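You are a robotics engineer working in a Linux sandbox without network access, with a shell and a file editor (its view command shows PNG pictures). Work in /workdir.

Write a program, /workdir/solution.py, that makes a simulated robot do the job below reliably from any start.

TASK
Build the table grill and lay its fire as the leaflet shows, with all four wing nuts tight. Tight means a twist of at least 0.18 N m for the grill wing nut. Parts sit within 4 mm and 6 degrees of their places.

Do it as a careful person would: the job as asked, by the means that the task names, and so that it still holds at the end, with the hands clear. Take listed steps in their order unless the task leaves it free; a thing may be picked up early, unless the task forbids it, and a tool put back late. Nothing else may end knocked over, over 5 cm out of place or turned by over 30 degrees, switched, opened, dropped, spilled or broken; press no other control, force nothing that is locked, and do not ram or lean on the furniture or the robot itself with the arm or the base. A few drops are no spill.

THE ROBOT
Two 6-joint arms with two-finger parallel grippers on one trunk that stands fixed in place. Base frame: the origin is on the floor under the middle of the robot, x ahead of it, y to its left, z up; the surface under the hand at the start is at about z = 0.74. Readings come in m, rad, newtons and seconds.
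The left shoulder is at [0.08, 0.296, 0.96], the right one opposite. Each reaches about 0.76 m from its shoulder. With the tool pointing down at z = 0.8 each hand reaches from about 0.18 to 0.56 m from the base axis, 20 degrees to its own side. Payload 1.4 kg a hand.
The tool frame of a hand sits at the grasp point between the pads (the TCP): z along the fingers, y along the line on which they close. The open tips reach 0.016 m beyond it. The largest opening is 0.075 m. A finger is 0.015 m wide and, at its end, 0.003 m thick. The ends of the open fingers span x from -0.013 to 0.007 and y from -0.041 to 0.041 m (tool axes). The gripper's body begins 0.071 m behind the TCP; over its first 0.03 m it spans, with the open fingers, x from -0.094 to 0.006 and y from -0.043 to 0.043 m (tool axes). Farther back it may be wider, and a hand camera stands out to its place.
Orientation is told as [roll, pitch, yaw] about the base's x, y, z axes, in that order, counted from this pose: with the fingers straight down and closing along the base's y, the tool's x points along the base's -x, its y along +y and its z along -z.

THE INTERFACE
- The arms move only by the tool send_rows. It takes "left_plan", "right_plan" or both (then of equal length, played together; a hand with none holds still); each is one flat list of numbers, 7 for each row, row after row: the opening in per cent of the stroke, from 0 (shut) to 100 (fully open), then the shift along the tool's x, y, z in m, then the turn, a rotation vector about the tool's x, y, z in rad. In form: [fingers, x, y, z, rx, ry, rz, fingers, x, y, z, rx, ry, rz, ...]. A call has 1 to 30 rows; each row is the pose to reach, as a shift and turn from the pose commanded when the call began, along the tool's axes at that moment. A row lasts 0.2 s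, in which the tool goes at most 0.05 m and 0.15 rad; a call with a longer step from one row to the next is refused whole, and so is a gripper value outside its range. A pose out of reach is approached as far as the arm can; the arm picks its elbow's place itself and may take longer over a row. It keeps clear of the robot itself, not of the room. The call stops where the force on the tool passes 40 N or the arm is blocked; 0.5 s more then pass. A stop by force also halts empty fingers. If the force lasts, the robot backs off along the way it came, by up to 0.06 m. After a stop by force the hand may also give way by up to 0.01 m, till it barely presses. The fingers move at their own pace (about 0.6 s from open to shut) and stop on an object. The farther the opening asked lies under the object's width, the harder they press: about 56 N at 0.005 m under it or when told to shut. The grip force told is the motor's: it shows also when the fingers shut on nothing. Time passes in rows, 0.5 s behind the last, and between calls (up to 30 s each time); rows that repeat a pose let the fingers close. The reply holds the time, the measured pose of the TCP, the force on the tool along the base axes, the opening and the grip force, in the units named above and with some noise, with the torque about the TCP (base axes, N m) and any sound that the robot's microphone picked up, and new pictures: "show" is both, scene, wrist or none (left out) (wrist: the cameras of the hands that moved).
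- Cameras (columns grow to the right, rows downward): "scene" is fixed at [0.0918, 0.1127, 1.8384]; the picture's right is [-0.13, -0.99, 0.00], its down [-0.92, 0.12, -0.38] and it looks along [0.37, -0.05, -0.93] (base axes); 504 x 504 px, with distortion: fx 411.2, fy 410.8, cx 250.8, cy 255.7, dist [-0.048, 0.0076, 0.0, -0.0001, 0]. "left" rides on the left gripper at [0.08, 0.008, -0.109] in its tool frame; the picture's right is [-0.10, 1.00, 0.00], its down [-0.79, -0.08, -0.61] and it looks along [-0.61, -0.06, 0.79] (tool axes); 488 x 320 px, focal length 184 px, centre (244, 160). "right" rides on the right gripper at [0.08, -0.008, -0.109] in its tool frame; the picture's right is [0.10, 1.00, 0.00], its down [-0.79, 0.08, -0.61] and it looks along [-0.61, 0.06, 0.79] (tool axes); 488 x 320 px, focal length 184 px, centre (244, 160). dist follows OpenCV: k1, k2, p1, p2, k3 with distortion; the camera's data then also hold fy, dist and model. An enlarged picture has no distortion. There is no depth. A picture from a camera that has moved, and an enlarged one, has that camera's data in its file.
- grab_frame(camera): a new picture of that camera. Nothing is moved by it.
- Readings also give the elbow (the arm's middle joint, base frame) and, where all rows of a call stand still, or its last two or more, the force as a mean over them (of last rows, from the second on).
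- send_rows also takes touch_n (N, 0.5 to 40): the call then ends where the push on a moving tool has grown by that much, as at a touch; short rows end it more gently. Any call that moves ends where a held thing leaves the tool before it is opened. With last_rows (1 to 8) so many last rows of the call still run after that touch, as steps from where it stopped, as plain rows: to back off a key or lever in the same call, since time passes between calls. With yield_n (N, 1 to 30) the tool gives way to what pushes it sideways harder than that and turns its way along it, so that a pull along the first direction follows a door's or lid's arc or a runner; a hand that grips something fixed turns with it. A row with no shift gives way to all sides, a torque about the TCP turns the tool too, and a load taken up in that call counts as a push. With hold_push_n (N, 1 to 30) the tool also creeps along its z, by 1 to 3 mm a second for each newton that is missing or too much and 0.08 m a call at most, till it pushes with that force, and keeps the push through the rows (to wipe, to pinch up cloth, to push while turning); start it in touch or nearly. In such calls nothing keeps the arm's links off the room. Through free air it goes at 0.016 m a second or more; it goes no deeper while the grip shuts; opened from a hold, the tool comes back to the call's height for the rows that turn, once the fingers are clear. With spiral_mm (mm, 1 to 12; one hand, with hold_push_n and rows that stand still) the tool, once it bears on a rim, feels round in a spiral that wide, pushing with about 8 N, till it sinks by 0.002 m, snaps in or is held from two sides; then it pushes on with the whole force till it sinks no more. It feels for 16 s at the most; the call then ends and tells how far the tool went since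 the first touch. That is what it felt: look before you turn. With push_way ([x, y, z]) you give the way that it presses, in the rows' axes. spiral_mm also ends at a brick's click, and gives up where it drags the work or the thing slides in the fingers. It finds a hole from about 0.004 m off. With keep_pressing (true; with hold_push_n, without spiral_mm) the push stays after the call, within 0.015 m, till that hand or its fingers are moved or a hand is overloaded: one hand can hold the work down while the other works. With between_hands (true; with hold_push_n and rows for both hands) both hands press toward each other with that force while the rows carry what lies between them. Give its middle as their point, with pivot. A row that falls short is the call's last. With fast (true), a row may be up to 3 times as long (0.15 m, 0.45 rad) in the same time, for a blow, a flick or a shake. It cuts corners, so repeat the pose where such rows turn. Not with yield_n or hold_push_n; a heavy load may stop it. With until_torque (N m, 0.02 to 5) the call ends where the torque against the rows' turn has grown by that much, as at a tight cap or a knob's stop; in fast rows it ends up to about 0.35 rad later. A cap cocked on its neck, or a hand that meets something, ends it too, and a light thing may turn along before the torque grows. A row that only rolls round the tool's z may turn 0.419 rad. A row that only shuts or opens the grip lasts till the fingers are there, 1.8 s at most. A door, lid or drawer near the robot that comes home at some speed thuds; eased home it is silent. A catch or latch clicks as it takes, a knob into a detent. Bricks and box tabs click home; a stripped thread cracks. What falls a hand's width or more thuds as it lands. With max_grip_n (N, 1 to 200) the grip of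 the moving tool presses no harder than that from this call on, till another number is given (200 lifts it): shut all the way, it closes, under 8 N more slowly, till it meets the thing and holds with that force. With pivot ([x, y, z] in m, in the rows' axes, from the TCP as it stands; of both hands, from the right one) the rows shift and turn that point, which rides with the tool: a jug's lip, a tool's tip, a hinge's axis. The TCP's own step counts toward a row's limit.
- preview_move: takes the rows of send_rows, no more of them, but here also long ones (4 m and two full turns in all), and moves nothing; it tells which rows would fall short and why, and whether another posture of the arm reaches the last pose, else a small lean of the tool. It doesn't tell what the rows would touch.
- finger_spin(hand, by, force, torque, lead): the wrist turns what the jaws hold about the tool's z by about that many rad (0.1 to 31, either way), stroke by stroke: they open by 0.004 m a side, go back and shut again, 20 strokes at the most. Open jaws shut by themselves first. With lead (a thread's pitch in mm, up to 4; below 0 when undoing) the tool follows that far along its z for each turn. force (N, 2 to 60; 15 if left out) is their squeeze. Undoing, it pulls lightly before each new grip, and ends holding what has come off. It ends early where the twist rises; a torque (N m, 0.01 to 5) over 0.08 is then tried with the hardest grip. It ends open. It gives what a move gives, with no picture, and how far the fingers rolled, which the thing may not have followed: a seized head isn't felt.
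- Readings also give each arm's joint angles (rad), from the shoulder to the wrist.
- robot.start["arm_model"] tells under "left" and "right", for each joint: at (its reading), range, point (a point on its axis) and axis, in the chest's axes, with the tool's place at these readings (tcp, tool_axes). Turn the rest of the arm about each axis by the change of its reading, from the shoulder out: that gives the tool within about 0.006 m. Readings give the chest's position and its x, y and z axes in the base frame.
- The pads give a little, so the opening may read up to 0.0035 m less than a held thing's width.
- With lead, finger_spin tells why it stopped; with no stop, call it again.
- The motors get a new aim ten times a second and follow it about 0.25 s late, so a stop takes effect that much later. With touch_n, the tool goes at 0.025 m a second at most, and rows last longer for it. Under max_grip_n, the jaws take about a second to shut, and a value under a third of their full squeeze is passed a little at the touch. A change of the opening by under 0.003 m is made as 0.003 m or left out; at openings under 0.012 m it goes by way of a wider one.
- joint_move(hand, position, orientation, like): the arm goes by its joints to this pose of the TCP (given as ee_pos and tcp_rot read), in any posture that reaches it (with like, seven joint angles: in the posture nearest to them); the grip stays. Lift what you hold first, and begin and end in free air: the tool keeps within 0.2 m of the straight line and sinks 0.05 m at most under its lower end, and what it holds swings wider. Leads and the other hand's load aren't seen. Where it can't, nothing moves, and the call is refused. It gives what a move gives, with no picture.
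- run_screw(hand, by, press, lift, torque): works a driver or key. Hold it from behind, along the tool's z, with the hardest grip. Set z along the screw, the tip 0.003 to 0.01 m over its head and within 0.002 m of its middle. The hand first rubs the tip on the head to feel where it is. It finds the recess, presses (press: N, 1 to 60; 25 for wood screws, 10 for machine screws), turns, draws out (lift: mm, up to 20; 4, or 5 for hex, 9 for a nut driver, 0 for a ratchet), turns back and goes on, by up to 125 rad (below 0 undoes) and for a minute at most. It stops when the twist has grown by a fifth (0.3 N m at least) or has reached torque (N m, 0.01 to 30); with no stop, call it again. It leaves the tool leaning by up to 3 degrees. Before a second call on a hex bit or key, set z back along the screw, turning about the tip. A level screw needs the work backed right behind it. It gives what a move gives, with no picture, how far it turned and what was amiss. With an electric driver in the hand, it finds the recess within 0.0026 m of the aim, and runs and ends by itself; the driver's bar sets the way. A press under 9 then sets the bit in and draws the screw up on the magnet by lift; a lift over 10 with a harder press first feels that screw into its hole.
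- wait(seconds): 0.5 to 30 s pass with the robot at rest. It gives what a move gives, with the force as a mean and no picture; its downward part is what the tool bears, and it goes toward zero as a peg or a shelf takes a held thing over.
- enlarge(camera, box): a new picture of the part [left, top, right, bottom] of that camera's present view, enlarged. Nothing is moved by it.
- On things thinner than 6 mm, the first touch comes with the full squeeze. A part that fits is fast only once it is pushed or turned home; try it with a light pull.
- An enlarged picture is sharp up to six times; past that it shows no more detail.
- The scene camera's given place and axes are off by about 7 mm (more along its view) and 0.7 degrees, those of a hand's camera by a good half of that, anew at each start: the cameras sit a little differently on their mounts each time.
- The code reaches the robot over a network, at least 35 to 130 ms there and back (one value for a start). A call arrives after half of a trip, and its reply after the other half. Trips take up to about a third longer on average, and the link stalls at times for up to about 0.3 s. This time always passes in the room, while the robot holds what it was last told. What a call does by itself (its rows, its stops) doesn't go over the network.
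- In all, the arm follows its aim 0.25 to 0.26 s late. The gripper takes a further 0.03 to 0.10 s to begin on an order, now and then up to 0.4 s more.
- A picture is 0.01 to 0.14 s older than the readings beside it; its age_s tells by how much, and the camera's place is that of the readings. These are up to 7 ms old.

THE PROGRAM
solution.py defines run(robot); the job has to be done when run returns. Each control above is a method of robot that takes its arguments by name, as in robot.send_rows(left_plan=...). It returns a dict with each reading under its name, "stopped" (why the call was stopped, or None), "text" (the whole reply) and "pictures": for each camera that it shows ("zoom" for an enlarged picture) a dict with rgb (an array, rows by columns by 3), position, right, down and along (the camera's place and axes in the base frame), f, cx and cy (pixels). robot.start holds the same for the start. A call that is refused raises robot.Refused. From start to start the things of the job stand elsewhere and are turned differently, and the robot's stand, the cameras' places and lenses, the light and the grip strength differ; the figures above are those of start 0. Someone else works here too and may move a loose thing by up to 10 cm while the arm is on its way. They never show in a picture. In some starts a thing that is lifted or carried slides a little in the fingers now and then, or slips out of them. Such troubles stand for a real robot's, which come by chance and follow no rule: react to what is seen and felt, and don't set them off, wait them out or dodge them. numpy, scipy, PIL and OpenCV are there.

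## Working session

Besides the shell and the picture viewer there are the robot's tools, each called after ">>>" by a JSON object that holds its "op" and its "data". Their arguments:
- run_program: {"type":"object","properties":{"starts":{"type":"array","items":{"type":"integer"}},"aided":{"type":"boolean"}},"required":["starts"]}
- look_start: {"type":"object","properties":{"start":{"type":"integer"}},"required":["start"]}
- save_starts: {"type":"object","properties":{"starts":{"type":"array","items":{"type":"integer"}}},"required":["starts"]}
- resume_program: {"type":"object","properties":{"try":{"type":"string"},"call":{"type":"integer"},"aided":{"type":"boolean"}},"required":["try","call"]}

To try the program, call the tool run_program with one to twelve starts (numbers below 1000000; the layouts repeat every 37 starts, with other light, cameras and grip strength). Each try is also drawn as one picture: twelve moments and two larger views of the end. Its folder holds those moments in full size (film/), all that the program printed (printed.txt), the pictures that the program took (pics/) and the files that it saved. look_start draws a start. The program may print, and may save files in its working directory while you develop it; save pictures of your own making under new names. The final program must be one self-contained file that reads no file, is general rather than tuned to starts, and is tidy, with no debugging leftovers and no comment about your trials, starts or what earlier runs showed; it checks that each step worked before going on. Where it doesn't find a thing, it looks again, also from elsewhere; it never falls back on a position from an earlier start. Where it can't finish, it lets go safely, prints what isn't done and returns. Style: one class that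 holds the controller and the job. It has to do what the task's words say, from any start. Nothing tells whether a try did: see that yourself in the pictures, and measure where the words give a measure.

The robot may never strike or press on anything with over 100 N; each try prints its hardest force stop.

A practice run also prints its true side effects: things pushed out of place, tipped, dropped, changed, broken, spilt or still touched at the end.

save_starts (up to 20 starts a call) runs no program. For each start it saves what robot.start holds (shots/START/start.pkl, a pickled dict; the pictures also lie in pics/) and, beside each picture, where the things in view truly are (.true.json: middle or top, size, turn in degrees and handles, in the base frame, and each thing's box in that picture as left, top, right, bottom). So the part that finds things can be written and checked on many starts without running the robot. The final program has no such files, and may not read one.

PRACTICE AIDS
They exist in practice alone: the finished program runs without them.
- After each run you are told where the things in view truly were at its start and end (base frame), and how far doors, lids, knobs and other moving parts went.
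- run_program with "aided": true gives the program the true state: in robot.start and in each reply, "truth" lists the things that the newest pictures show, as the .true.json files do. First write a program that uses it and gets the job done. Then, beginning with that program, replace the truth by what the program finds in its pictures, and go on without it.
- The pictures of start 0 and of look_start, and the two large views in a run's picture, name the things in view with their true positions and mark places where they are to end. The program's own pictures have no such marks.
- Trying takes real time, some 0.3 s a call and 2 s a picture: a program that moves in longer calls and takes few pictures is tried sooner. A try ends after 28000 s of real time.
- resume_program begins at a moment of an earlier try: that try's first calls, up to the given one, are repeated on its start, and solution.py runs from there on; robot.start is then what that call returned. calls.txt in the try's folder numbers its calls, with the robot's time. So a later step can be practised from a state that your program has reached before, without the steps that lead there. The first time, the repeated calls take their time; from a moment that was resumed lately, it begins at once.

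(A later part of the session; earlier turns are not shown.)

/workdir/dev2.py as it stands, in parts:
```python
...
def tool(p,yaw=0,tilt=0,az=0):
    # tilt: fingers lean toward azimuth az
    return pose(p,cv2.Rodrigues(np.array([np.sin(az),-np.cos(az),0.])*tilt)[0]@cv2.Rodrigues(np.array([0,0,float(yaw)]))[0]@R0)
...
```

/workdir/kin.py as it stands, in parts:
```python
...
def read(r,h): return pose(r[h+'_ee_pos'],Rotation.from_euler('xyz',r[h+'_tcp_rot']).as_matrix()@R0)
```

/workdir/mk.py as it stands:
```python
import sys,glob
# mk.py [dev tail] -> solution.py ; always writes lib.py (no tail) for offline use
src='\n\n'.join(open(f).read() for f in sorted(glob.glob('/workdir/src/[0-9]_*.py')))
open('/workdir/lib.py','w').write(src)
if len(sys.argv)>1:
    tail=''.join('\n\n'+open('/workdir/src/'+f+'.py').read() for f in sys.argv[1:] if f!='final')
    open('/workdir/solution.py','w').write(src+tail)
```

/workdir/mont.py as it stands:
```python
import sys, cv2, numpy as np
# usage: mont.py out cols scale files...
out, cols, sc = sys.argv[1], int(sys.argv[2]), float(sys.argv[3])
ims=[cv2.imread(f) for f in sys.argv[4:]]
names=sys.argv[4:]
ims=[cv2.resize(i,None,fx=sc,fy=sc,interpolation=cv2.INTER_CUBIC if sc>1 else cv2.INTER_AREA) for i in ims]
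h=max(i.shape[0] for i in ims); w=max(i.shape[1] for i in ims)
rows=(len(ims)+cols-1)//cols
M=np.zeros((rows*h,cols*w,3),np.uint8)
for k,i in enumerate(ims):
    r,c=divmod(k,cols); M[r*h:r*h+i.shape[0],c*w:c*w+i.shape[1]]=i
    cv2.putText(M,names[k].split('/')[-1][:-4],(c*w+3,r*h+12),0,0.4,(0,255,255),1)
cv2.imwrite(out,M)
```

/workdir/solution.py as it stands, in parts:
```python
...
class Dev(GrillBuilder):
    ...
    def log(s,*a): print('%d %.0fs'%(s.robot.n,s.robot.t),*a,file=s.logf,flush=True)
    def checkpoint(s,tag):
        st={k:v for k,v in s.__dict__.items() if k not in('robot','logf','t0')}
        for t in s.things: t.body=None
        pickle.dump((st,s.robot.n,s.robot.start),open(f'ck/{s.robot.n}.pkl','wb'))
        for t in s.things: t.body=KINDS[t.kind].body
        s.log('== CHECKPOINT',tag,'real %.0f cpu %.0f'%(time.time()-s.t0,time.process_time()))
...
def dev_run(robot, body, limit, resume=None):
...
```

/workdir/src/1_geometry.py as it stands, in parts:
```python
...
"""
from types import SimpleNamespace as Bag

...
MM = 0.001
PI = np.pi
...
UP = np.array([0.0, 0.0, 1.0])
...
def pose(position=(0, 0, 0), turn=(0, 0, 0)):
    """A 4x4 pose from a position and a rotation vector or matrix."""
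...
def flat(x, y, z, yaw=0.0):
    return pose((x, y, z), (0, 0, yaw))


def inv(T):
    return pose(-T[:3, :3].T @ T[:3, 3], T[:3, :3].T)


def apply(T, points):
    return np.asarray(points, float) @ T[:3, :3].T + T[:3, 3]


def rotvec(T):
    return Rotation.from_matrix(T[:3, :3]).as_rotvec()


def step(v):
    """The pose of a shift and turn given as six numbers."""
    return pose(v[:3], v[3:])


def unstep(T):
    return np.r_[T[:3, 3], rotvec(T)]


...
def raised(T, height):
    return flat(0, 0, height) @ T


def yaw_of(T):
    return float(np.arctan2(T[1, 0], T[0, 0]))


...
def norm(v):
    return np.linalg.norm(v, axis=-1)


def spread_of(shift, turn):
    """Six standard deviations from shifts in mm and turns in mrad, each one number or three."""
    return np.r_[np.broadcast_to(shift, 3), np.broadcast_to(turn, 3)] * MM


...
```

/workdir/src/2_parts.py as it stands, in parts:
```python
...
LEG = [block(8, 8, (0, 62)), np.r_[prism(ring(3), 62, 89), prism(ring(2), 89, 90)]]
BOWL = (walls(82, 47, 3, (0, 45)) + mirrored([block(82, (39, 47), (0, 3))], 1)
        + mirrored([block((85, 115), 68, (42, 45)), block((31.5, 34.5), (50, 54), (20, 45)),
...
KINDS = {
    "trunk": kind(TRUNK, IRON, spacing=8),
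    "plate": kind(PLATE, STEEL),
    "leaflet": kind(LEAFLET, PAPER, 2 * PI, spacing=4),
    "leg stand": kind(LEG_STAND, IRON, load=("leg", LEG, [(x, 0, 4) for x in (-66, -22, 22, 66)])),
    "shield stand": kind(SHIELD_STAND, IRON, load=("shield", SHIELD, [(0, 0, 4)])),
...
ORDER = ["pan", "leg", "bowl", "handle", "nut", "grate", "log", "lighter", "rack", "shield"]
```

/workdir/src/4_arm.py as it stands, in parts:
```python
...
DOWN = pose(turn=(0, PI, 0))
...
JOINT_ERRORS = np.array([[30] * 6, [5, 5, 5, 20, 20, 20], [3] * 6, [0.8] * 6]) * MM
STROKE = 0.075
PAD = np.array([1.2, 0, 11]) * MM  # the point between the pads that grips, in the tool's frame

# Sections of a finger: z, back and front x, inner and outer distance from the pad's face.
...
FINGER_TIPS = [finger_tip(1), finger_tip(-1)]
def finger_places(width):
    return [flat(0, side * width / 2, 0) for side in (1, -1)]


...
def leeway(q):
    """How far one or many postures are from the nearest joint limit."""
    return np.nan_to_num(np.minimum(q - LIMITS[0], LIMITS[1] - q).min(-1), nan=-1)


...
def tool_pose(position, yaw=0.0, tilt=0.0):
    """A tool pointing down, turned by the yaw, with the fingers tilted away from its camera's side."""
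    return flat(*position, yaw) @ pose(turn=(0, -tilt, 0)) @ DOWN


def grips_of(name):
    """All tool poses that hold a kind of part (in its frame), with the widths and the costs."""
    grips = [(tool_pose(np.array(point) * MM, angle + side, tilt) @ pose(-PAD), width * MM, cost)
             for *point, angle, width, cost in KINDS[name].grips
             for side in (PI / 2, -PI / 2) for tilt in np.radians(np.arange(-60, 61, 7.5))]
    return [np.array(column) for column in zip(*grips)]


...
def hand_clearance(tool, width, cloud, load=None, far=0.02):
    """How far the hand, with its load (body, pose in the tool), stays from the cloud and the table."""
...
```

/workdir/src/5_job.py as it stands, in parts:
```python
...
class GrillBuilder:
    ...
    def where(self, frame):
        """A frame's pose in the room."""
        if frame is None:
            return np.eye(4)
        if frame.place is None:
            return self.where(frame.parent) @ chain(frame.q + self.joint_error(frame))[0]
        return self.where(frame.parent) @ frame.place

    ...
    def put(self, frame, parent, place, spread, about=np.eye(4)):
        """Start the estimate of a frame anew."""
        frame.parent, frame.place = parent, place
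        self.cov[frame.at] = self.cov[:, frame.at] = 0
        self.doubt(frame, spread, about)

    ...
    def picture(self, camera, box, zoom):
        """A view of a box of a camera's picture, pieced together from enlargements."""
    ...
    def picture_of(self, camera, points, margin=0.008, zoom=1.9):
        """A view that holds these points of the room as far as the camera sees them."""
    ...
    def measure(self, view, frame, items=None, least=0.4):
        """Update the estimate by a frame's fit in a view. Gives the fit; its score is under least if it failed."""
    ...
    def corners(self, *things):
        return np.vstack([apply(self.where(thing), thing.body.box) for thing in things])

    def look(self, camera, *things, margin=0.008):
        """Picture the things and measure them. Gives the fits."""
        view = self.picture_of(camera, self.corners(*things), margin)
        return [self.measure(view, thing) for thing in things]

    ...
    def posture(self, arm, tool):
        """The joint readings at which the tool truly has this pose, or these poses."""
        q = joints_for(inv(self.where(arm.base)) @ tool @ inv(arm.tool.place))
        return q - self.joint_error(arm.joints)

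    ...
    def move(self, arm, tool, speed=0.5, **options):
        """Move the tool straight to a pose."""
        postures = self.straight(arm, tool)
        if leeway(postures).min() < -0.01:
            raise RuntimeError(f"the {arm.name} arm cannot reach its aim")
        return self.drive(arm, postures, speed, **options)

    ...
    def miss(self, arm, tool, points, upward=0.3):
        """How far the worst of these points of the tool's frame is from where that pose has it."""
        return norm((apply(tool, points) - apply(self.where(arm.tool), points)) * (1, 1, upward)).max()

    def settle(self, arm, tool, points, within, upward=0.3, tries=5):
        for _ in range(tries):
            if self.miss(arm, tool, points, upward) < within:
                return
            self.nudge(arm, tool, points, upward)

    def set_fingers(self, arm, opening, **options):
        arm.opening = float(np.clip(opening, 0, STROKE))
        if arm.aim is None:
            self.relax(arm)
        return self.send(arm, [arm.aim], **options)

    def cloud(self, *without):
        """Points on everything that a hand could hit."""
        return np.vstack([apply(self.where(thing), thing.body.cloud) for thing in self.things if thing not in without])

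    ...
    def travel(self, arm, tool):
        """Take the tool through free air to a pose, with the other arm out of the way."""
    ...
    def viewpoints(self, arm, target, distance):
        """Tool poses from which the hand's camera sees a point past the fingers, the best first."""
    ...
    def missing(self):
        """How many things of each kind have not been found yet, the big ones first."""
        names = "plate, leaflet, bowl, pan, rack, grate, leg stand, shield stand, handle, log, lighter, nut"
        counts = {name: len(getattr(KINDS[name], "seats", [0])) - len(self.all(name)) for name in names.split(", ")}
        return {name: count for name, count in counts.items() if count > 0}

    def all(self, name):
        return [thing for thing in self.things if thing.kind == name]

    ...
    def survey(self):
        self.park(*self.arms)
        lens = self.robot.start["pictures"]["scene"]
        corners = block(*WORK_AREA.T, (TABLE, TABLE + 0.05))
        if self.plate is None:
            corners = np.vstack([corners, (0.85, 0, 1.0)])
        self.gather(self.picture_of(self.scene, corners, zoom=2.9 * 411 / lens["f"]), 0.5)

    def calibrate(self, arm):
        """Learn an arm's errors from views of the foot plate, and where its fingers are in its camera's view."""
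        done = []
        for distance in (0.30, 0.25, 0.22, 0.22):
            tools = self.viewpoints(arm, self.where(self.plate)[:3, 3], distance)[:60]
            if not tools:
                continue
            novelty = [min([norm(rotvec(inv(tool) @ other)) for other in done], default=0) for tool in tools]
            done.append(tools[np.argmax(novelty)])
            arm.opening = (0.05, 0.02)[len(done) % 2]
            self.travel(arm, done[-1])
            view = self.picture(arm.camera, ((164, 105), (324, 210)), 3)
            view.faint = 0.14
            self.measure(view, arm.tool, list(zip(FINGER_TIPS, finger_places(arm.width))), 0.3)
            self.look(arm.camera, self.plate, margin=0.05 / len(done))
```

>>> {"op": "run_program", "data": {"starts": [0,6]}}

```text
start 0: the program ran to its end; ended at 76 s after 57 calls; force stops 0; side effects: none; picture: runs/012_start0/film.png
truly, at the start (base frame, m): grill foot plate middle [0.464, 0.054, 0.752], turned 90.0 degrees; ash pan middle [0.373, 0.306, 0.748], turned -151.0 degrees; grill leg middle [0.585, 0.231, 0.789], turned -90.0 degrees; grill leg middle [0.585, 0.187, 0.789], turned -90.0 degrees; grill leg middle [0.585, 0.143, 0.789], turned -90.0 degrees; grill leg middle [0.585, 0.099, 0.789], turned -90.0 degrees; fire bowl middle [0.59, 0.388, 0.762], turned 98.0 degrees; grill handle middle [0.304, -0.079, 0.747], turned 16.0 degrees; grill handle middle [0.262, 0.161, 0.747], turned 0.0 degrees; charcoal grate middle [0.587, -0.216, 0.747], turned -79.0 degrees; charcoal log middle [0.278, -0.306, 0.754], turned -96.0 degrees; charcoal log middle [0.357, -0.362, 0.754], turned 96.0 degrees; charcoal log middle [0.436, -0.35, 0.754], turned 157.0 degrees; wood-wool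 firelighter middle [0.292, -0.183, 0.755], turned 140.0 degrees; wood-wool firelighter middle [0.3, -0.243, 0.755], turned -170.0 degrees; cooking rack middle [0.423, -0.176, 0.759], turned -103.0 degrees
truly, at the end (base frame, m): grill foot plate middle [0.464, 0.054, 0.752], turned 90.0 degrees; ash pan middle [0.373, 0.306, 0.748], turned -151.0 degrees; grill leg middle [0.585, 0.231, 0.789], turned -90.0 degrees; grill leg middle [0.585, 0.187, 0.789], turned -90.0 degrees; grill leg middle [0.585, 0.143, 0.789], turned -90.0 degrees; grill leg middle [0.585, 0.099, 0.789], turned -90.0 degrees; fire bowl middle [0.59, 0.388, 0.762], turned 98.0 degrees; grill handle middle [0.304, -0.079, 0.747], turned 16.0 degrees; grill handle middle [0.262, 0.161, 0.747], turned 0.0 degrees; charcoal grate middle [0.587, -0.216, 0.747], turned -79.0 degrees; charcoal log middle [0.436, -0.35, 0.754], turned 157.0 degrees; wood-wool firelighter middle [0.292, -0.183, 0.755], turned 140.0 degrees; wood-wool firelighter middle [0.3, -0.243, 0.755], turned -170.0 degrees; cooking rack middle [0.423, -0.176, 0.759], turned -103.0 degrees; wind shield middle [0.584, -0.005, 0.783], turned -90.0 degrees; grill wing nut middle [0.397, 0.415, 0.749], turned 177.0 degrees

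start 6: the program ran to its end; ended at 76 s after 54 calls; force stops 0; side effects: none; picture: runs/012_start6/film.png
truly, at the start (base frame, m): grill foot plate middle [0.509, 0.073, 0.752], turned -89.0 degrees; ash pan middle [0.483, 0.395, 0.748], turned -172.0 degrees; grill leg middle [0.635, 0.231, 0.789], turned -90.0 degrees; grill leg middle [0.635, 0.187, 0.789], turned -90.0 degrees; grill leg middle [0.635, 0.143, 0.789], turned -90.0 degrees; grill leg middle [0.635, 0.099, 0.789], turned -90.0 degrees; fire bowl middle [0.714, 0.438, 0.762], turned 20.0 degrees; grill handle middle [0.413, 0.226, 0.747], turned -89.0 degrees; grill handle middle [0.374, 0.04, 0.747], turned 0.0 degrees; charcoal grate middle [0.596, -0.209, 0.747], turned 86.0 degrees; charcoal log middle [0.361, -0.347, 0.754], turned -94.0 degrees; charcoal log middle [0.669, -0.333, 0.754], turned 112.0 degrees; charcoal log middle [0.339, -0.252, 0.754], turned -31.0 degrees; wood-wool firelighter middle [0.521, -0.364, 0.755], turned -179.0 degrees; wood-wool firelighter middle [0.327, -0.016, 0.755], turned 34.0 degrees; cooking rack middle [0.458, -0.202, 0.759], turned -97.0 degrees
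truly, at the end (base frame, m): grill foot plate middle [0.509, 0.073, 0.752], turned -89.0 degrees; ash pan middle [0.483, 0.395, 0.748], turned -172.0 degrees; grill leg middle [0.635, 0.231, 0.789], turned -90.0 degrees; grill leg middle [0.635, 0.187, 0.789], turned -90.0 degrees; grill leg middle [0.635, 0.143, 0.789], turned -90.0 degrees; grill leg middle [0.635, 0.099, 0.789], turned -90.0 degrees; fire bowl middle [0.714, 0.438, 0.762], turned 20.0 degrees; grill handle middle [0.413, 0.226, 0.747], turned -89.0 degrees; grill handle middle [0.374, 0.04, 0.747], turned 0.0 degrees; charcoal grate middle [0.596, -0.209, 0.747], turned 86.0 degrees; charcoal log middle [0.361, -0.347, 0.754], turned -94.0 degrees; charcoal log middle [0.669, -0.333, 0.754], turned 112.0 degrees; charcoal log middle [0.339, -0.252, 0.754], turned -31.0 degrees; wood-wool firelighter middle [0.521, -0.364, 0.755], turned -179.0 degrees; wood-wool firelighter middle [0.327, -0.016, 0.755], turned 34.0 degrees; cooking rack middle [0.458, -0.202, 0.759], turned -97.0 degrees
```

```bash
cd /workdir; cat runs/012_start6/log.txt | cut -c1-130 | awk 'NR>17' ; head -c 1500 runs/012_start6/calls.log; tail -2 runs/012_start6/calls.txt; cd runs/012_start6/o; python3 /workdir/mont.py /workdir/v/a.png 4 0.8 $(ls *.jpg | tail -8)
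```

```text
13 10s    see nut 23 0.81 42 [ -0.    0.2  -0.4   0.2   0.1 -11.3] m0.2
13 10s    see nut 24 0.87 42 [-0.2  0.2 -0.1  0.3 -0.  -8.2] m0.1
13 10s missing {}
16 30s    see left tool 0.50 205 [ 0.1  0.  -0.2 -0.6 -1.6  0.5] m0.3
20 30s    see plate 1 0.84 738 [ -1.3   1.1   0.3 -29.6 -12.9 -23.8] m1.3
22 35s    see left tool 0.49 207 [-0.4 -0.   0.7  0.3 -0.4 -1.9] m0.8
24 35s    see plate 1 0.82 764 [ 0.   0.1  0.2 -3.9  2.2  0.1] m0.3
27 43s    see left tool 0.52 206 [ 0.1 -0.  -0.2 -0.1 -0.5  0.2] m0.3
31 43s    see plate 1 0.78 791 [ 1.   0.6  3.7  6.5  1.9 -6.2] m1.6
34 50s    see left tool 0.51 207 [-0.1 -0.   0.2  0.9  0.4 -1.3] m0.7
36 50s    see plate 1 0.70 1043 [-0.3  2.1  0.9  0.6 -4.4  3.8] m0.9
36 50s left bias [ 0.1 -4.5 -1.5  2.2 -0.1 -0.1] lens [ 1.9  1.   3.9  2.3 -0.3 -0.6]
41 63s    see right tool 0.29 201 [-0.6  0.1  1.1  0.5 -0.4 -0. ] m0.2
43 63s    see plate 1 0.68 776 [ -0.4   1.6  -0.4  -9.6 -11.2  10.6] m0.6
45 67s    see right tool 0.42 202 [-0.1  0.   0.2 -1.3 -1.4  1.8] m0.4
46 67s    see plate 1 0.62 835 [-0.1  0.  -0.1  0.5  0.1 -0.5] m0.1
48 72s    see right tool 0.35 198 [ 0.1  0.  -0.  -0.8 -0.4 -2.4] m0.6
50 72s    see plate 1 0.61 1055 [-0.2 -0.1  2.5  1.2 -0.8 -1.1] m0.9
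52 76s    see right tool 0.46 203 [-0.1 -0.   0.2 -1.3 -0.7  0.4] m0.5
54 76s    see plate 1 0.62 926 [ 1.8  0.1  2.   1.7 -1.  -1.9] m1.2
54 76s right bias [-0.  -1.7 -0.5 -3.7  2.1  0.5] lens [ -0.4   2.4 -12.9   3.9  -2.3  -3.5]
54 76s trunk 0 [0. 0. 0.] 0
54 76s plate 1 [507.7  65.9 740. ] -90
54 76s leaflet 2 [741.2  31.5 740. ] 13
54 76s bowl 3 [714.8 430.8 740. ] -161
54 76s pan 4 [482.7 389.9 740. ] 8
54 76s rack 5 [ 454.2 -210.5  740. ] 83
54 76s grate 6 [ 592.5 -218.8  740. ] 86
54 76s leg stand 7 [632.3 155.5 740. ] -90
54 76s leg 8 [632.7 221.5 744. ] -90
54 76s leg 9 [632.4 177.5 744. ] -90
54 76s leg 10 [632.1 133.5 744. ] -90
54 76s leg 11 [631.9  89.5 744. ] -90
54 76s shield stand 12 [630.9 -14.1 740. ] -90
54 76s shield 13 [630.9 -14.1 744. ] -90
54 76s handle 14 [411.9 220.3 740. ] -90
54 76s handle 15 [371.2  33.2 740. ] -1
54 76s log 16 [ 334.2 -259.7  740. ] -32
54 76s log 17 [ 356.1 -356.1  740. ] -95
54 76s log 18 [ 665.5 -344.   740. ] -68
54 76s lighter 19 [ 516.8 -374.3  740. ] -8
54 76s lighter 20 [323.5 -22.1 740. ] -8
54 76s nut 21 [379.1 159.1 740. ] -29
54 76s nut 22 [393.3 272.  740. ] 75
54 76s nut 23 [350.5 489.4 740. ] 54
54 76s nut 24 [429.1 476.1 740. ] 55
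54 76s == CHECKPOINT end real 103 cpu 17
1 0.8 joint_move {'hand': 'left'} None [-0.1, 1.3, -0.6] [-0.01, 0.0, 0.02] 0.0749 0.1 []
2 4.6 send_rows {'left_plan': 16} None [0.1, -7.4, -3.5] [-0.01, 0.11, -0.04] 0.0749 0.1 ["left joints allow a turn about the tool's z of: [2.094, -2.094]"]
3 5.5 joint_move {'hand': 'right'} None [0.1, 0.0, 0.5] [-0.01, -0.01, 0.0] 0.0749 0.1 []
4 9.9 send_rows {'right_plan': 19} None [1.2, -2.2, -0.4] [-0.02, 0.09, -0.03] 0.0749 0.0 ["right joints allow a turn about the tool's z of: [2.094, -2.094]"]
14 29.1 send_rows {'left_plan': 21} None [-13.6, 7.4, -4.1] [-0.11, -0.02, 0.09] 0.0201 0.0 ["left joints allow a turn about the tool's z of: [1.745, -2.269]"]
15 30.0 send_rows {'left_plan': 1} None [-9.7, 5.9, -3.0] [-0.03, -0.02, 0.02] 0.0201 0.1 ["left joints allow a turn about the tool's z of: [1.745, -2.269]"]
21 35.1 send_rows {'left_plan': 18} None [-14.3, 2.0, -0.7] [0.05, -0.09, -0.09] 0.0502 0.0 ["left joints allow a turn about the tool's z of: [0.524, -0.524]"]
25 40.6 send_rows {'left_plan': 21} None [8.7, -4.3, 0.5] [-0.01, 0.15, 0.11] 0.0201 0.0 ["left joints allow a turn about the tool's z of: [1.222, -2.793]"]
26 43.1 send_rows {'left_plan': 9} None [3.0, -3.6, 2.0] [-0.01, 0.06, 0.03] 0.0201 0.2 ["left joints allow a turn about the tool's z of: [0.349, -0.698]"]
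32 48.8 send_rows {'left_plan': 21} None [3.1, -3.4, -1.2] [0.06, 0.12, -0.07] 0.0502 0.0 ["left joints allow a turn about the tool's z of: [2.967, -1.222]"]
33 50.2 send_rows {'left_plan': 4} None [0.7, 0.2, -1.453 76.1 s enlarge
54 76.2 s enlarge
```

View /workdir/v/a.png

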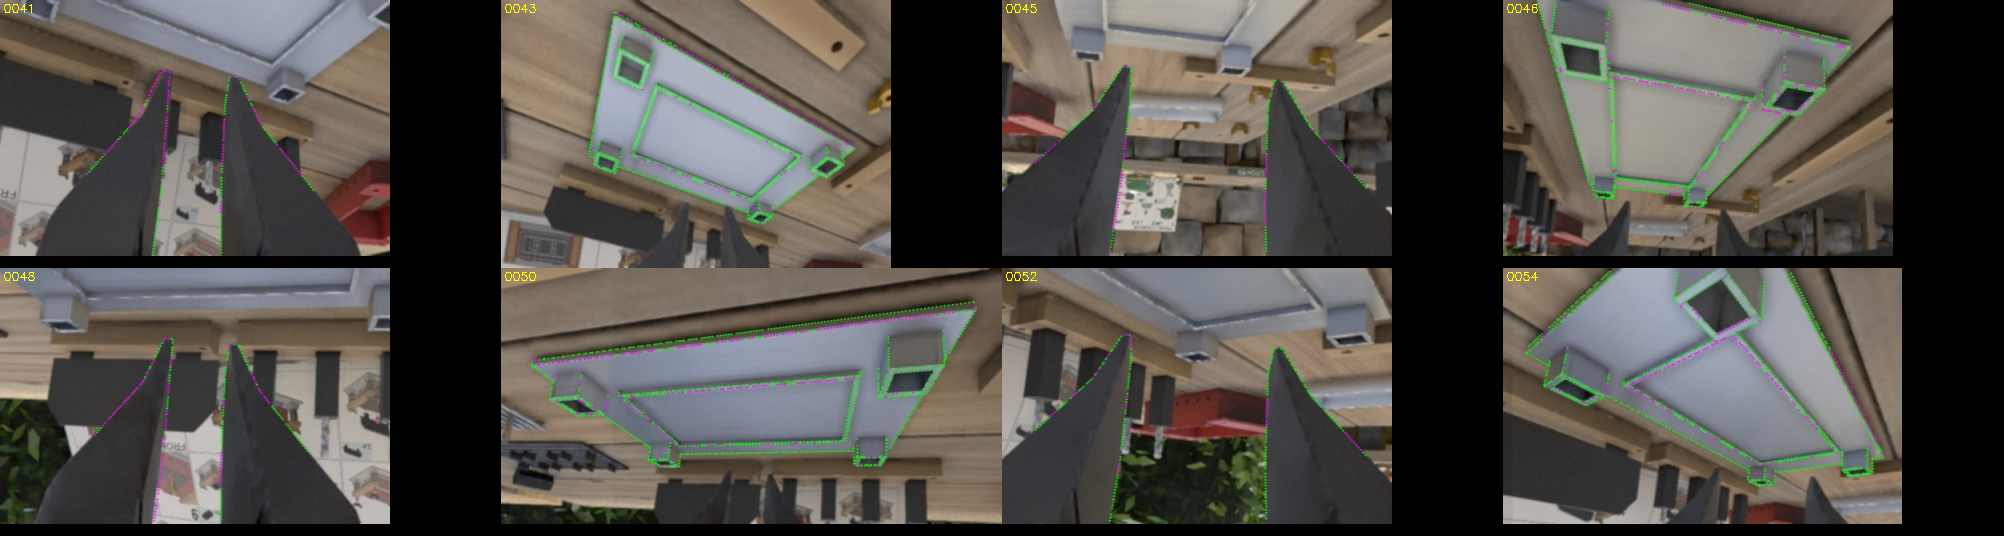

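```bash
cd /workdir; python3 - <<'E'
s=open('src/5_job.py').read()
a=s.index('    def calibrate(self, arm):')
s=s[:a]+'''    def calibrate(self, arm):
        """Learn where the fingers are in the camera's view, then the arm's errors from views of the foot plate."""
        self.travel(arm, tool_pose((0.3, 0.33 * arm.side, 0.89), 0, -0.25))
        for opening in (STROKE, 0.025, 0.05):
            self.set_fingers(arm, opening)
            view = self.picture(arm.camera, ((164, 105), (324, 210)), 3)
            view.faint = 0.14
            self.measure(view, arm.tool, list(zip(FINGER_TIPS, finger_places(arm.width))), 0.3)
        done = []
        for distance in (0.30, 0.25, 0.22):
            tools = self.viewpoints(arm, self.where(self.plate)[:3, 3], distance)[:40]
            if tools:
                done.append(max(tools, key=lambda tool: min([norm(rotvec(inv(tool) @ t)) for t in done], default=0)))
                self.travel(arm, done[-1])
                self.look(arm.camera, self.plate, margin=0.05 / len(done))
'''
s+='''
    # ------------------------------------------------------------ planning

    def loose(self, name):
        return [part for part in self.all(name) if part.seat is None]

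    def seats(self, name):
        """The free seats of a kind of part as poses on the foot plate, each in all the turns that will do."""
        base = self.all("bowl")[0].seat @ flat(0, 0, -0.024) if name == "shield" else np.eye(4)
        taken = [part.seat for part in self.all(name) if part.seat is not None]
        turns = np.arange(0, 6.2, {"bowl": PI, "nut": PI / 12}.get(name, KINDS[name].period))
        spots = [base @ pose(np.array(spot) * MM) for spot in KINDS[name].seats]
        return [[spot @ flat(0, 0, 0, turn) for turn in turns] for spot in spots
                if all(norm((spot - other)[:3, 3]) > 0.01 for other in taken)]

    def guides(self, name, seat):
        """The parts that decide where exactly a seat is."""
        if name in ("bowl", "handle", "nut"):
            reach = 0.2 if name == "bowl" else 0.06
            return [leg for leg in self.all("leg") if norm((leg.seat - seat)[:2, 3]) < reach]
        return self.all({"pan": "", "leg": "", "log": "grate", "lighter": "grate"}.get(name, "bowl"))

    def goal(self, name, seat):
        """A seat's pose in the room."""
        guides, shift = self.guides(name, seat), np.eye(4)
        if name in ("bowl", "handle", "nut"):
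            due, found = [np.array([apply(getattr(leg, field), STUD_TIP) for leg in guides]) * (1, 1, 0)
                          for field in ("seat", "place")]
            arms = due - due.mean(0)
            yaw = np.cross(arms, found - found.mean(0))[:, 2].sum() / max((arms ** 2).sum(), 1e-9)
            shift = flat(*found.mean(0), yaw) @ pose(-due.mean(0))
        elif guides:
            shift = guides[0].place @ inv(guides[0].seat)
        return self.where(self.plate) @ shift @ seat

    def strain(self, arm, tools, lift):
        """What it costs to work at these tool poses; infinite if they, or the poses above, are out of reach."""
        room = np.minimum(leeway(self.posture(arm, tools)), leeway(self.posture(arm, raised(tools, lift))))
        sight = PAD - arm.mount[:3, 3]
        tilt, slant = [np.arccos((-tools[..., 2, :3] @ way).clip(-1, 1)) for way in (UP, sight / norm(sight))]
        cost = (tilt / 0.6) ** 2 + 4 * (slant - 0.7).clip(0) ** 2 + 5 * (0.25 - room).clip(0)
        return np.where((room > 0.035) & (tilt < 1.15), cost, np.inf)

    @staticmethod
    def best_opening(tool, width, cloud, lift):
        """The most room that the open hand has on its way down to a pose, and the opening that gives it."""
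        choices = []
        for opening in np.minimum(width + np.array([0.02, 0.013, 0.008]), STROKE):
            room = 0.006
            for height in np.linspace(0, lift, 4):
                if room > 0:
                    room = min(room, hand_clearance(raised(tool, height), opening, cloud, far=0.006))
            choices.append((room, opening))
            if room > 0.0055:
                break
        return max(choices)

    def plan(self, part, goals, lift, start=None, limit=np.inf, checks=150):
        """The cheapest way to take a part and bring it to one of these poses with one grip, if there is one."""
        grips, widths, costs = grips_of(part.kind)
        start = self.where(part) if start is None else start
        picks, places = start @ grips, np.array(goals)[:, None] @ grips
        totals = np.array([costs + self.strain(arm, picks, HOVER) + 1.5 * self.strain(arm, places, lift)
                           for arm in self.arms])
        others, best, known = self.cloud(part), None, {}

        def room(tool, width, at, height):
            key = tuple(np.r_[tool.ravel(), width].round(4))
            if key not in known:
                near = others[norm(others - tool[:3, 3]) < 0.26]
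                known[key] = self.best_opening(tool, width, np.vstack([near, apply(at, part.body.cloud)]), height)
            return known[key]

        for index in np.argsort(totals, axis=None):
            side, goal, grip = np.unravel_index(index, totals.shape)
            cost = totals[side, goal, grip]
            if cost >= limit or len(known) > checks:
                break
            first, opening = room(picks[grip], widths[grip], start, HOVER)
            if first > 0.001:
                second, release = room(places[goal, grip], widths[grip], goals[goal], lift)
                cost += 300 * ((0.005 - np.array([first, second])).clip(0)).sum()
                if second > 0.001 and cost < limit:
                    limit, best = cost, Bag(arm=self.arms[side], part=part, goal=goal, grip=grips[grip], cost=cost,
                                            width=widths[grip], opening=opening, release=release)
        return best

    def plan_step(self, name):
        """The plan for the hardest of a kind's free seats, with the part that suits it best."""
        plans = []
        for seats in self.seats(name):
            goals, best = [self.goal(name, seat) for seat in seats], None
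            for part in self.loose(name):
                best = self.plan(part, goals, KINDS[name].lead + 0.02, limit=best.cost if best else np.inf) or best
            if best:
                best.seat = seats[best.goal]
                plans.append(best)
        return max(plans, key=lambda plan: plan.cost, default=None)

    # ------------------------------------------------------------ taking and setting

    def take(self, plan):
        arm, part = plan.arm, plan.part
        arm.opening = plan.opening
        self.travel(arm, raised(self.where(part) @ plan.grip, HOVER))
        for height in (0.025, 0.0):
            self.look(arm.camera, part, margin=0.01 + height)
            self.move(arm, raised(self.where(part) @ plan.grip, height))
        self.look(arm.camera, part)
        self.settle(arm, self.where(part) @ plan.grip, [PAD], 0.0012, upward=1)
        actual = inv(self.where(arm.tool)) @ self.where(part)
        self.set_fingers(arm, 0, max_grip_n=200)
        # The pads centre the part and square it up; along them it stays where it was.
        slide = unstep(pose(-PAD) @ actual @ plan.grip @ pose(PAD)) * (1, 0, 1, 0, 1, 0)
        place = pose(PAD) @ step(slide) @ pose(-PAD) @ inv(plan.grip)
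        self.put(part, arm.tool, place, spread_of((1.2, 0.6, 1), (40, 60, 25)), inv(place) @ pose(PAD))
        arm.held = part
        self.move(arm, raised(self.where(arm.tool), HOVER), speed=0.35)
        return self.look(arm.camera, part)

    def steer(self, arm, seat, height):
        """The tool's pose at which the held part is this high over its seat."""
        return raised(self.goal(arm.held.kind, seat), height) @ inv(arm.held.place)

    def sight(self, arm, seat, margin=0.01):
        """Measure the held part and what it is to meet in one view."""
        part = arm.held
        points = np.vstack([self.corners(part), apply(self.goal(part.kind, seat), part.body.box)])
        view = self.picture_of(arm.camera, points, margin)
        return [self.measure(view, thing) for thing in (self.plate, *self.guides(part.kind, seat), part)]

    def offset(self, arm, seat):
        """The held part's step from its seat, in the axes of the room."""
        goal, actual = self.goal(arm.held.kind, seat), self.where(arm.held)
        return np.r_[(actual - goal)[:3, 3], rotvec(actual @ inv(goal))]

    def hover(self, plan, height, within=0.0006):
        arm, part = plan.arm, plan.part
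        points = apply(part.place, part.body.box)
        self.move(arm, self.steer(arm, plan.seat, height), speed=0.3)
        for _ in range(3):
            self.sight(arm, plan.seat)
            if self.miss(arm, self.steer(arm, plan.seat, height), points) < within:
                break
            self.settle(arm, self.steer(arm, plan.seat, height), points, within, tries=3)

    def let_go(self, plan):
        arm, part = plan.arm, plan.part
        self.set_fingers(arm, plan.release)
        arm.held, part.seat = None, plan.seat
        self.put(part, self.plate, inv(self.where(self.plate)) @ self.goal(part.kind, plan.seat),
                 spread_of((1, 1, 1), (10, 10, 20)))
        self.move(arm, raised(self.where(arm.tool), 0.04), speed=0.35)
        view = self.picture_of(arm.camera, self.corners(part), 0.02)
        return [self.measure(view, thing) for thing in (self.plate, part)]
'''
open('src/5_job.py','w').write(s)
s=open('src/2_parts.py').read()
s=s.replace('BOWL = (','STUD_TIP = (0, 0, 0.088)\nBOWL = (',1)
open('src/2_parts.py','w').write(s)
s=open('src/4_arm.py').read()
s=s.replace('STROKE = 0.075\n','STROKE = 0.075\nHOVER = 0.045\n').replace('def grips_of','@cache\ndef grips_of')
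open('src/4_arm.py','w').write(s)
s=open('src/1_geometry.py').read()
s=s.replace('from types import','from functools import cache\nfrom types import')
open('src/1_geometry.py','w').write(s)
E
cat > src/dev_x1.py <<'E'
def show(d,plan):
    T=d.where(plan.part)@plan.grip; U=d.goal(plan.part.kind,plan.seat)@plan.grip
    d.log('PLAN',plan.part.name,plan.arm.name,'cost %.1f'%plan.cost,'seat',plan.seat[:3,3]*1000,'pad',apply(plan.grip,PAD)*1000,'tilt %.0f'%np.degrees(np.arcsin(-T[2,0])),'yaws %.0f %.0f'%(np.degrees(yaw_of(T@DOWN)),np.degrees(yaw_of(U@DOWN))),plan.opening,plan.release)
def off(d,plan,tag): d.log('  ',tag,d.offset(plan.arm,plan.seat)*1000,'F',d.robot.last[plan.arm.name+'_contact_force'])
def one(d,name):
    plan=d.plan_step(name); show(d,plan); arm=plan.arm; lead=KINDS[name].lead*MM
    d.take(plan); d.log('width',arm.width)
    d.travel(arm,d.steer(arm,plan.seat,lead+.02)); d.sight(arm,plan.seat,.03); off(d,plan,'high')
    for k in range(4):
        d.hover(plan,lead+.003); off(d,plan,'low')
        if k==0: d.checkpoint('hover '+name)
        d.move(arm,d.steer(arm,plan.seat,max(lead-.008,-.003)),speed=.08,free=False); off(d,plan,'down')
        d.sight(arm,plan.seat); off(d,plan,'seen')
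        if d.offset(arm,plan.seat)[2]<lead-.0028: break
    if lead>.006:
        d.move(arm,d.steer(arm,plan.seat,-.002),speed=.15,free=False); d.sight(arm,plan.seat); off(d,plan,'bottom')
    d.let_go(plan); d.log('RESULT',unstep(inv(plan.seat)@plan.part.place)*1000); d.checkpoint('done '+name)
def body(d):
    d.survey(); d.log('missing',d.missing())
    for arm in d.arms: d.calibrate(arm); d.log(arm.name,'bias',arm.bias*1000,'lens',unstep(inv(arm.mount)@arm.camera.place)*1000)
    d.checkpoint('cal')
    for n in ['pan']+['leg']*4+['bowl','handle','handle']: one(d,n)
def run(robot): dev_run(robot,body,1200)
E
sed -i 's/KINDS\[name\].lead + 0.02/KINDS[name].lead * MM + 0.02/' src/5_job.py
python3 mk.py dev_base dev_x1
cat > t18.py <<'E'
import os,sys; os.makedirs('/tmp/x',exist_ok=True); os.chdir('/tmp/x'); sys.path.insert(0,'/workdir')
from solution import *
class R: start={}; Refused=Exception
import glob
for f in sys.argv[1:]:
    d=Dev(R,f); d.log=lambda *a:print(*a)
    for t in d.things:
        if t.kind=='leaflet': t.body=KINDS['leaflet'].body
    for n in ORDER:
        for k in range(len(KINDS[n].seats)):
            t=time.time(); p=d.plan_step(n)
            if not p:
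                print('NO PLAN',n); part=d.loose(n)[0]; seat=d.seats(n)[0][0]
            else: show(d,p); part,seat=p.part,p.seat
            part.parent=d.plate; part.place=seat.copy(); part.seat=seat
            if time.time()-t>2: print('   slow',time.time()-t)
E
timeout 250 python3 t18.py /workdir/runs/012_start0/ck/57.pkl /workdir/runs/012_start6/ck/54.pkl
```

```text
PLAN pan 4 left cost 0.0 seat [0. 0. 4.] pad [  0.  -39.2  12. ] tilt 0 yaws 29 -89 0.021500000000000002 0.021500000000000002
PLAN leg 8 left cost 3.6 seat [100.  55.   4.] pad [ 0.  0. 44.] tilt 30 yaws 1 1 0.036000000000000004 0.036000000000000004
PLAN leg 9 left cost 1.0 seat [100. -55.   4.] pad [ 0.  0. 44.] tilt 15 yaws 1 1 0.036000000000000004 0.036000000000000004
PLAN leg 10 left cost 1.2 seat [-100.   55.    4.] pad [ 0.  0. 44.] tilt -15 yaws 91 91 0.036000000000000004 0.036000000000000004
PLAN leg 11 left cost 1.6 seat [-100.  -55.    4.] pad [ 0.  0. 44.] tilt -23 yaws 91 -89 0.036000000000000004 0.036000000000000004
PLAN bowl 3 left cost 0.0 seat [ 0.  0. 24.] pad [ 0.  48.5 28. ] tilt 0 yaws -81 -89 0.023 0.023
PLAN handle 15 right cost 1.2 seat [100.   0.  69.] pad [0. 0. 9.] tilt 8 yaws 107 1 0.03 0.041999999999999996
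PLAN handle 14 left cost 0.6 seat [-100.    0.   69.] pad [0. 0. 9.] tilt 0 yaws -89 1 0.03 0.041999999999999996
PLAN nut 21 right cost 2.4 seat [100.  55.  83.] pad [0. 0. 8.] tilt -8 yaws 153 -89 0.024 0.036000000000000004
   slow 4.152204990386963
PLAN nut 22 left cost 1.2 seat [100. -55.  83.] pad [0. 0. 8.] tilt 7 yaws -3 16 0.024 0.036000000000000004
   slow 3.6604135036468506
PLAN nut 23 left cost 0.9 seat [-100.   55.   83.] pad [0. 0. 8.] tilt 7 yaws 99 1 0.024 0.036000000000000004
PLAN nut 24 left cost 0.6 seat [-100.  -55.   83.] pad [0. 0. 8.] tilt -0 yaws 142 1 0.024 0.036000000000000004
PLAN grate 6 right cost 3.6 seat [ 0.  0. 27.] pad [  0.  -20.   12.5] tilt 22 yaws 12 1 0.0499 0.0499
PLAN log 18 right cost 1.8 seat [ 0.  0. 32.] pad [ 0.  0. 15.] tilt 22 yaws -95 91 0.07 0.063
PLAN log 17 right cost 0.7 seat [52.  0. 32.] pad [ 0.  0. 15.] tilt 15 yaws -84 91 0.07 0.063
NO PLAN log
PLAN lighter 19 left cost 1.1 seat [26.  0. 32.] pad [ 0.  0. 24.] tilt 15 yaws -68 -89 0.038000000000000006 0.038000000000000006
PLAN lighter 20 right cost 3.2 seat [-26.   0.  32.] pad [ 0.  0. 24.] tilt 22 yaws 98 61 0.038000000000000006 0.026000000000000002
PLAN rack 5 right cost 0.8 seat [ 0.   0.  64.2] pad [-68.4   0.   18. ] tilt 15 yaws 78 91 0.069 0.069
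PLAN shield 13 left cost 4.6 seat [ -0. -52.  45.] pad [ 0.  0. 62.] tilt -37 yaws 91 91 0.023 0.023
PLAN pan 4 left cost 0.0 seat [0. 0. 4.] pad [  0.  -39.2  12. ] tilt 0 yaws 8 -90 0.021500000000000002 0.021500000000000002
PLAN leg 8 left cost 6.5 seat [100.  55.   4.] pad [ 0.  0. 44.] tilt 37 yaws -0 0 0.036000000000000004 0.036000000000000004
PLAN leg 9 left cost 3.8 seat [100. -55.   4.] pad [ 0.  0. 44.] tilt 30 yaws -0 0 0.036000000000000004 0.036000000000000004
PLAN leg 10 left cost 5.9 seat [-100.   55.    4.] pad [ 0.  0. 44.] tilt 37 yaws -0 0 0.036000000000000004 0.036000000000000004
PLAN leg 11 left cost 5.9 seat [-100.  -55.    4.] pad [ 0.  0. 44.] tilt 37 yaws -0 0 0.036000000000000004 0.036000000000000004
PLAN bowl 3 left cost 7.4 seat [ 0.  0. 24.] pad [ 40.  -48.5  28. ] tilt 38 yaws 19 -90 0.023 0.023
PLAN handle 15 right cost 2.5 seat [100.   0.  69.] pad [  0. -22.   9.] tilt 15 yaws 89 0 0.03 0.041999999999999996
PLAN handle 14 left cost 1.2 seat [-100.    0.   69.] pad [0. 0. 9.] tilt 8 yaws 0 0 0.03 0.041999999999999996
PLAN nut 22 left cost 2.4 seat [-100.   55.   83.] pad [0. 0. 8.] tilt -7 yaws -105 105 0.024 0.036000000000000004
   slow 2.3946218490600586
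PLAN nut 24 left cost 2.0 seat [100. -55.  83.] pad [0. 0. 8.] tilt -8 yaws 55 75 0.024 0.024
PLAN nut 23 left cost 0.6 seat [-100.  -55.   83.] pad [0. 0. 8.] tilt -0 yaws 54 0 0.024 0.036000000000000004
NO PLAN nut
PLAN grate 6 right cost 5.2 seat [ 0.  0. 27.] pad [ 0.  20.  12.5] tilt 30 yaws -4 0 0.0499 0.0499
PLAN log 16 right cost 6.1 seat [ 0.  0. 32.] pad [ 0.  0. 15.] tilt 38 yaws -32 90 0.07 0.058
PLAN log 17 right cost 3.9 seat [52.  0. 32.] pad [ 0.  0. 15.] tilt 22 yaws 85 90 0.07 0.063
NO PLAN log
PLAN lighter 20 left cost 1.2 seat [26.  0. 32.] pad [ 0.  0. 24.] tilt 0 yaws -83 90 0.038000000000000006 0.038000000000000006
PLAN lighter 19 right cost 7.5 seat [-26.   0.  32.] pad [ 0.  0. 24.] tilt 37 yaws -98 0 0.038000000000000006 0.038000000000000006
PLAN rack 5 right cost 1.6 seat [ 0.   0.  64.2] pad [-68.4   0.   18. ] tilt -8 yaws -97 -90 0.069 0.069
NO PLAN shield
```

>>> {"op": "run_program", "data": {"starts": [0,1]}}

```text
start 0: the program ran to its end; ended at 365 s after 442 calls; force stops 0; side effects: none; picture: runs/013_start0/film.png
truly, at the start (base frame, m): grill foot plate middle [0.464, 0.054, 0.752], turned 90.0 degrees; ash pan middle [0.373, 0.306, 0.748], turned -151.0 degrees; grill leg middle [0.585, 0.231, 0.789], turned -90.0 degrees; grill leg middle [0.585, 0.187, 0.789], turned -90.0 degrees; grill leg middle [0.585, 0.143, 0.789], turned -90.0 degrees; grill leg middle [0.585, 0.099, 0.789], turned -90.0 degrees; fire bowl middle [0.59, 0.388, 0.762], turned 98.0 degrees; grill handle middle [0.304, -0.079, 0.747], turned 16.0 degrees; grill handle middle [0.262, 0.161, 0.747], turned 0.0 degrees; charcoal grate middle [0.587, -0.216, 0.747], turned -79.0 degrees; charcoal log middle [0.278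, -0.306, 0.754], turned -96.0 degrees; charcoal log middle [0.357, -0.362, 0.754], turned 96.0 degrees; charcoal log middle [0.436, -0.35, 0.754], turned 157.0 degrees; wood-wool firelighter middle [0.292, -0.183, 0.755], turned 140.0 degrees; wood-wool firelighter middle [0.3, -0.243, 0.755], turned -170.0 degrees; cooking rack middle [0.423, -0.176, 0.759], turned -103.0 degrees
truly, at the end (base frame, m): grill foot plate middle [0.464, 0.054, 0.752], turned 90.0 degrees; ash pan middle [0.464, 0.054, 0.754], turned 90.0 degrees; grill leg middle [0.518, 0.205, 0.758], turned 90.0 degrees; grill leg middle [0.409, -0.045, 0.791], turned -90.0 degrees; grill leg middle [0.43, 0.224, 0.748], turned 71.0 degrees; grill leg middle [0.47, -0.047, 0.761], turned -88.0 degrees; fire bowl middle [0.462, 0.056, 0.786], turned 90.0 degrees; grill handle middle [0.464, -0.043, 0.818], turned -88.0 degrees; grill handle middle [0.461, 0.155, 0.813], turned 90.0 degrees; charcoal grate middle [0.587, -0.216, 0.747], turned -79.0 degrees; charcoal log middle [0.278, -0.306, 0.754], turned -96.0 degrees; charcoal log middle [0.357, -0.362, 0.754], turned 96.0 degrees; charcoal log middle [0.436, -0.35, 0.754], turned 157.0 degrees; wood-wool firelighter middle [0.292, -0.183, 0.755], turned 140.0 degrees; wood-wool firelighter middle [0.3, -0.243, 0.755], turned -170.0 degrees; cooking rack middle [0.422, -0.224, 0.759], turned -104.0 degrees

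start 1: the program ran to its end; ended at 302 s after 382 calls; force stops 0; side effects: none; picture: runs/013_start1/film.png
truly, at the start (base frame, m): grill foot plate middle [0.4, 0.121, 0.752], turned -93.0 degrees; ash pan middle [0.297, 0.546, 0.748], turned -108.0 degrees; grill leg middle [0.535, 0.281, 0.789], turned -90.0 degrees; grill leg middle [0.535, 0.237, 0.789], turned -90.0 degrees; grill leg middle [0.535, 0.193, 0.789], turned -90.0 degrees; grill leg middle [0.535, 0.149, 0.789], turned -90.0 degrees; fire bowl middle [0.529, 0.493, 0.762], turned 64.0 degrees; grill handle middle [0.273, 0.197, 0.747], turned -15.0 degrees; grill handle middle [0.237, 0.009, 0.747], turned -13.0 degrees; charcoal grate middle [0.524, -0.173, 0.747], turned 168.0 degrees; charcoal log middle [0.21, -0.299, 0.754], turned 27.0 degrees; charcoal log middle [0.293, -0.278, 0.754], turned 97.0 degrees; charcoal log middle [0.61, -0.303, 0.754], turned -61.0 degrees; wood-wool firelighter middle [0.267, -0.126, 0.755], turned -56.0 degrees; wood-wool firelighter middle [0.291, -0.003, 0.755], turned -77.0 degrees; cooking rack middle [0.356, -0.12, 0.759], turned -98.0 degrees
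truly, at the end (base frame, m): grill foot plate middle [0.4, 0.121, 0.752], turned -93.0 degrees; ash pan middle [0.4, 0.122, 0.754], turned 87.0 degrees; grill leg middle [0.34, 0.025, 0.791], turned 177.0 degrees; fire bowl middle [0.399, 0.121, 0.788], turned -93.0 degrees; grill handle middle [0.273, 0.197, 0.747], turned -15.0 degrees; grill handle middle [0.231, 0.003, 0.747], turned -19.0 degrees; charcoal grate middle [0.524, -0.173, 0.747], turned 168.0 degrees; charcoal log middle [0.21, -0.299, 0.754], turned 27.0 degrees; charcoal log middle [0.293, -0.278, 0.754], turned 97.0 degrees; charcoal log middle [0.61, -0.303, 0.754], turned -61.0 degrees; wood-wool firelighter middle [0.291, -0.003, 0.755], turned -77.0 degrees; cooking rack middle [0.356, -0.12, 0.759], turned -98.0 degrees; wind shield middle [0.534, 0.045, 0.783], turned -90.0 degrees; grill wing nut middle [0.359, 0.352, 0.749], turned 24.0 degrees; grill wing nut middle [0.253, 0.352, 0.749], turned -167.0 degrees; grill wing nut middle [0.39, 0.305, 0.749], turned 173.0 degrees
   for n in ['pan']+['leg']*4+['bowl','handle','handle']: one(d,n)
                                                           ~~~^^^^^
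  File "solution.py", line 1347, in one
    d.travel(arm,d.steer(arm,plan.seat,lead+.02)); d.sight(arm,plan.seat,.03); off(d,plan,'high')
    ~~~~~~~~^^^^^^^^^^^^^^^^^^^^^^^^^^^^^^^^^^^^^
  File "solution.py", line 1052, in travel
    raise RuntimeError(f"the {arm.name} arm was stopped on its way: {stopped}")
RuntimeError: the left arm was stopped on its way: stopped in row 5 (left hand): the held thing left the tool; the commanded pose is now the measured one
```

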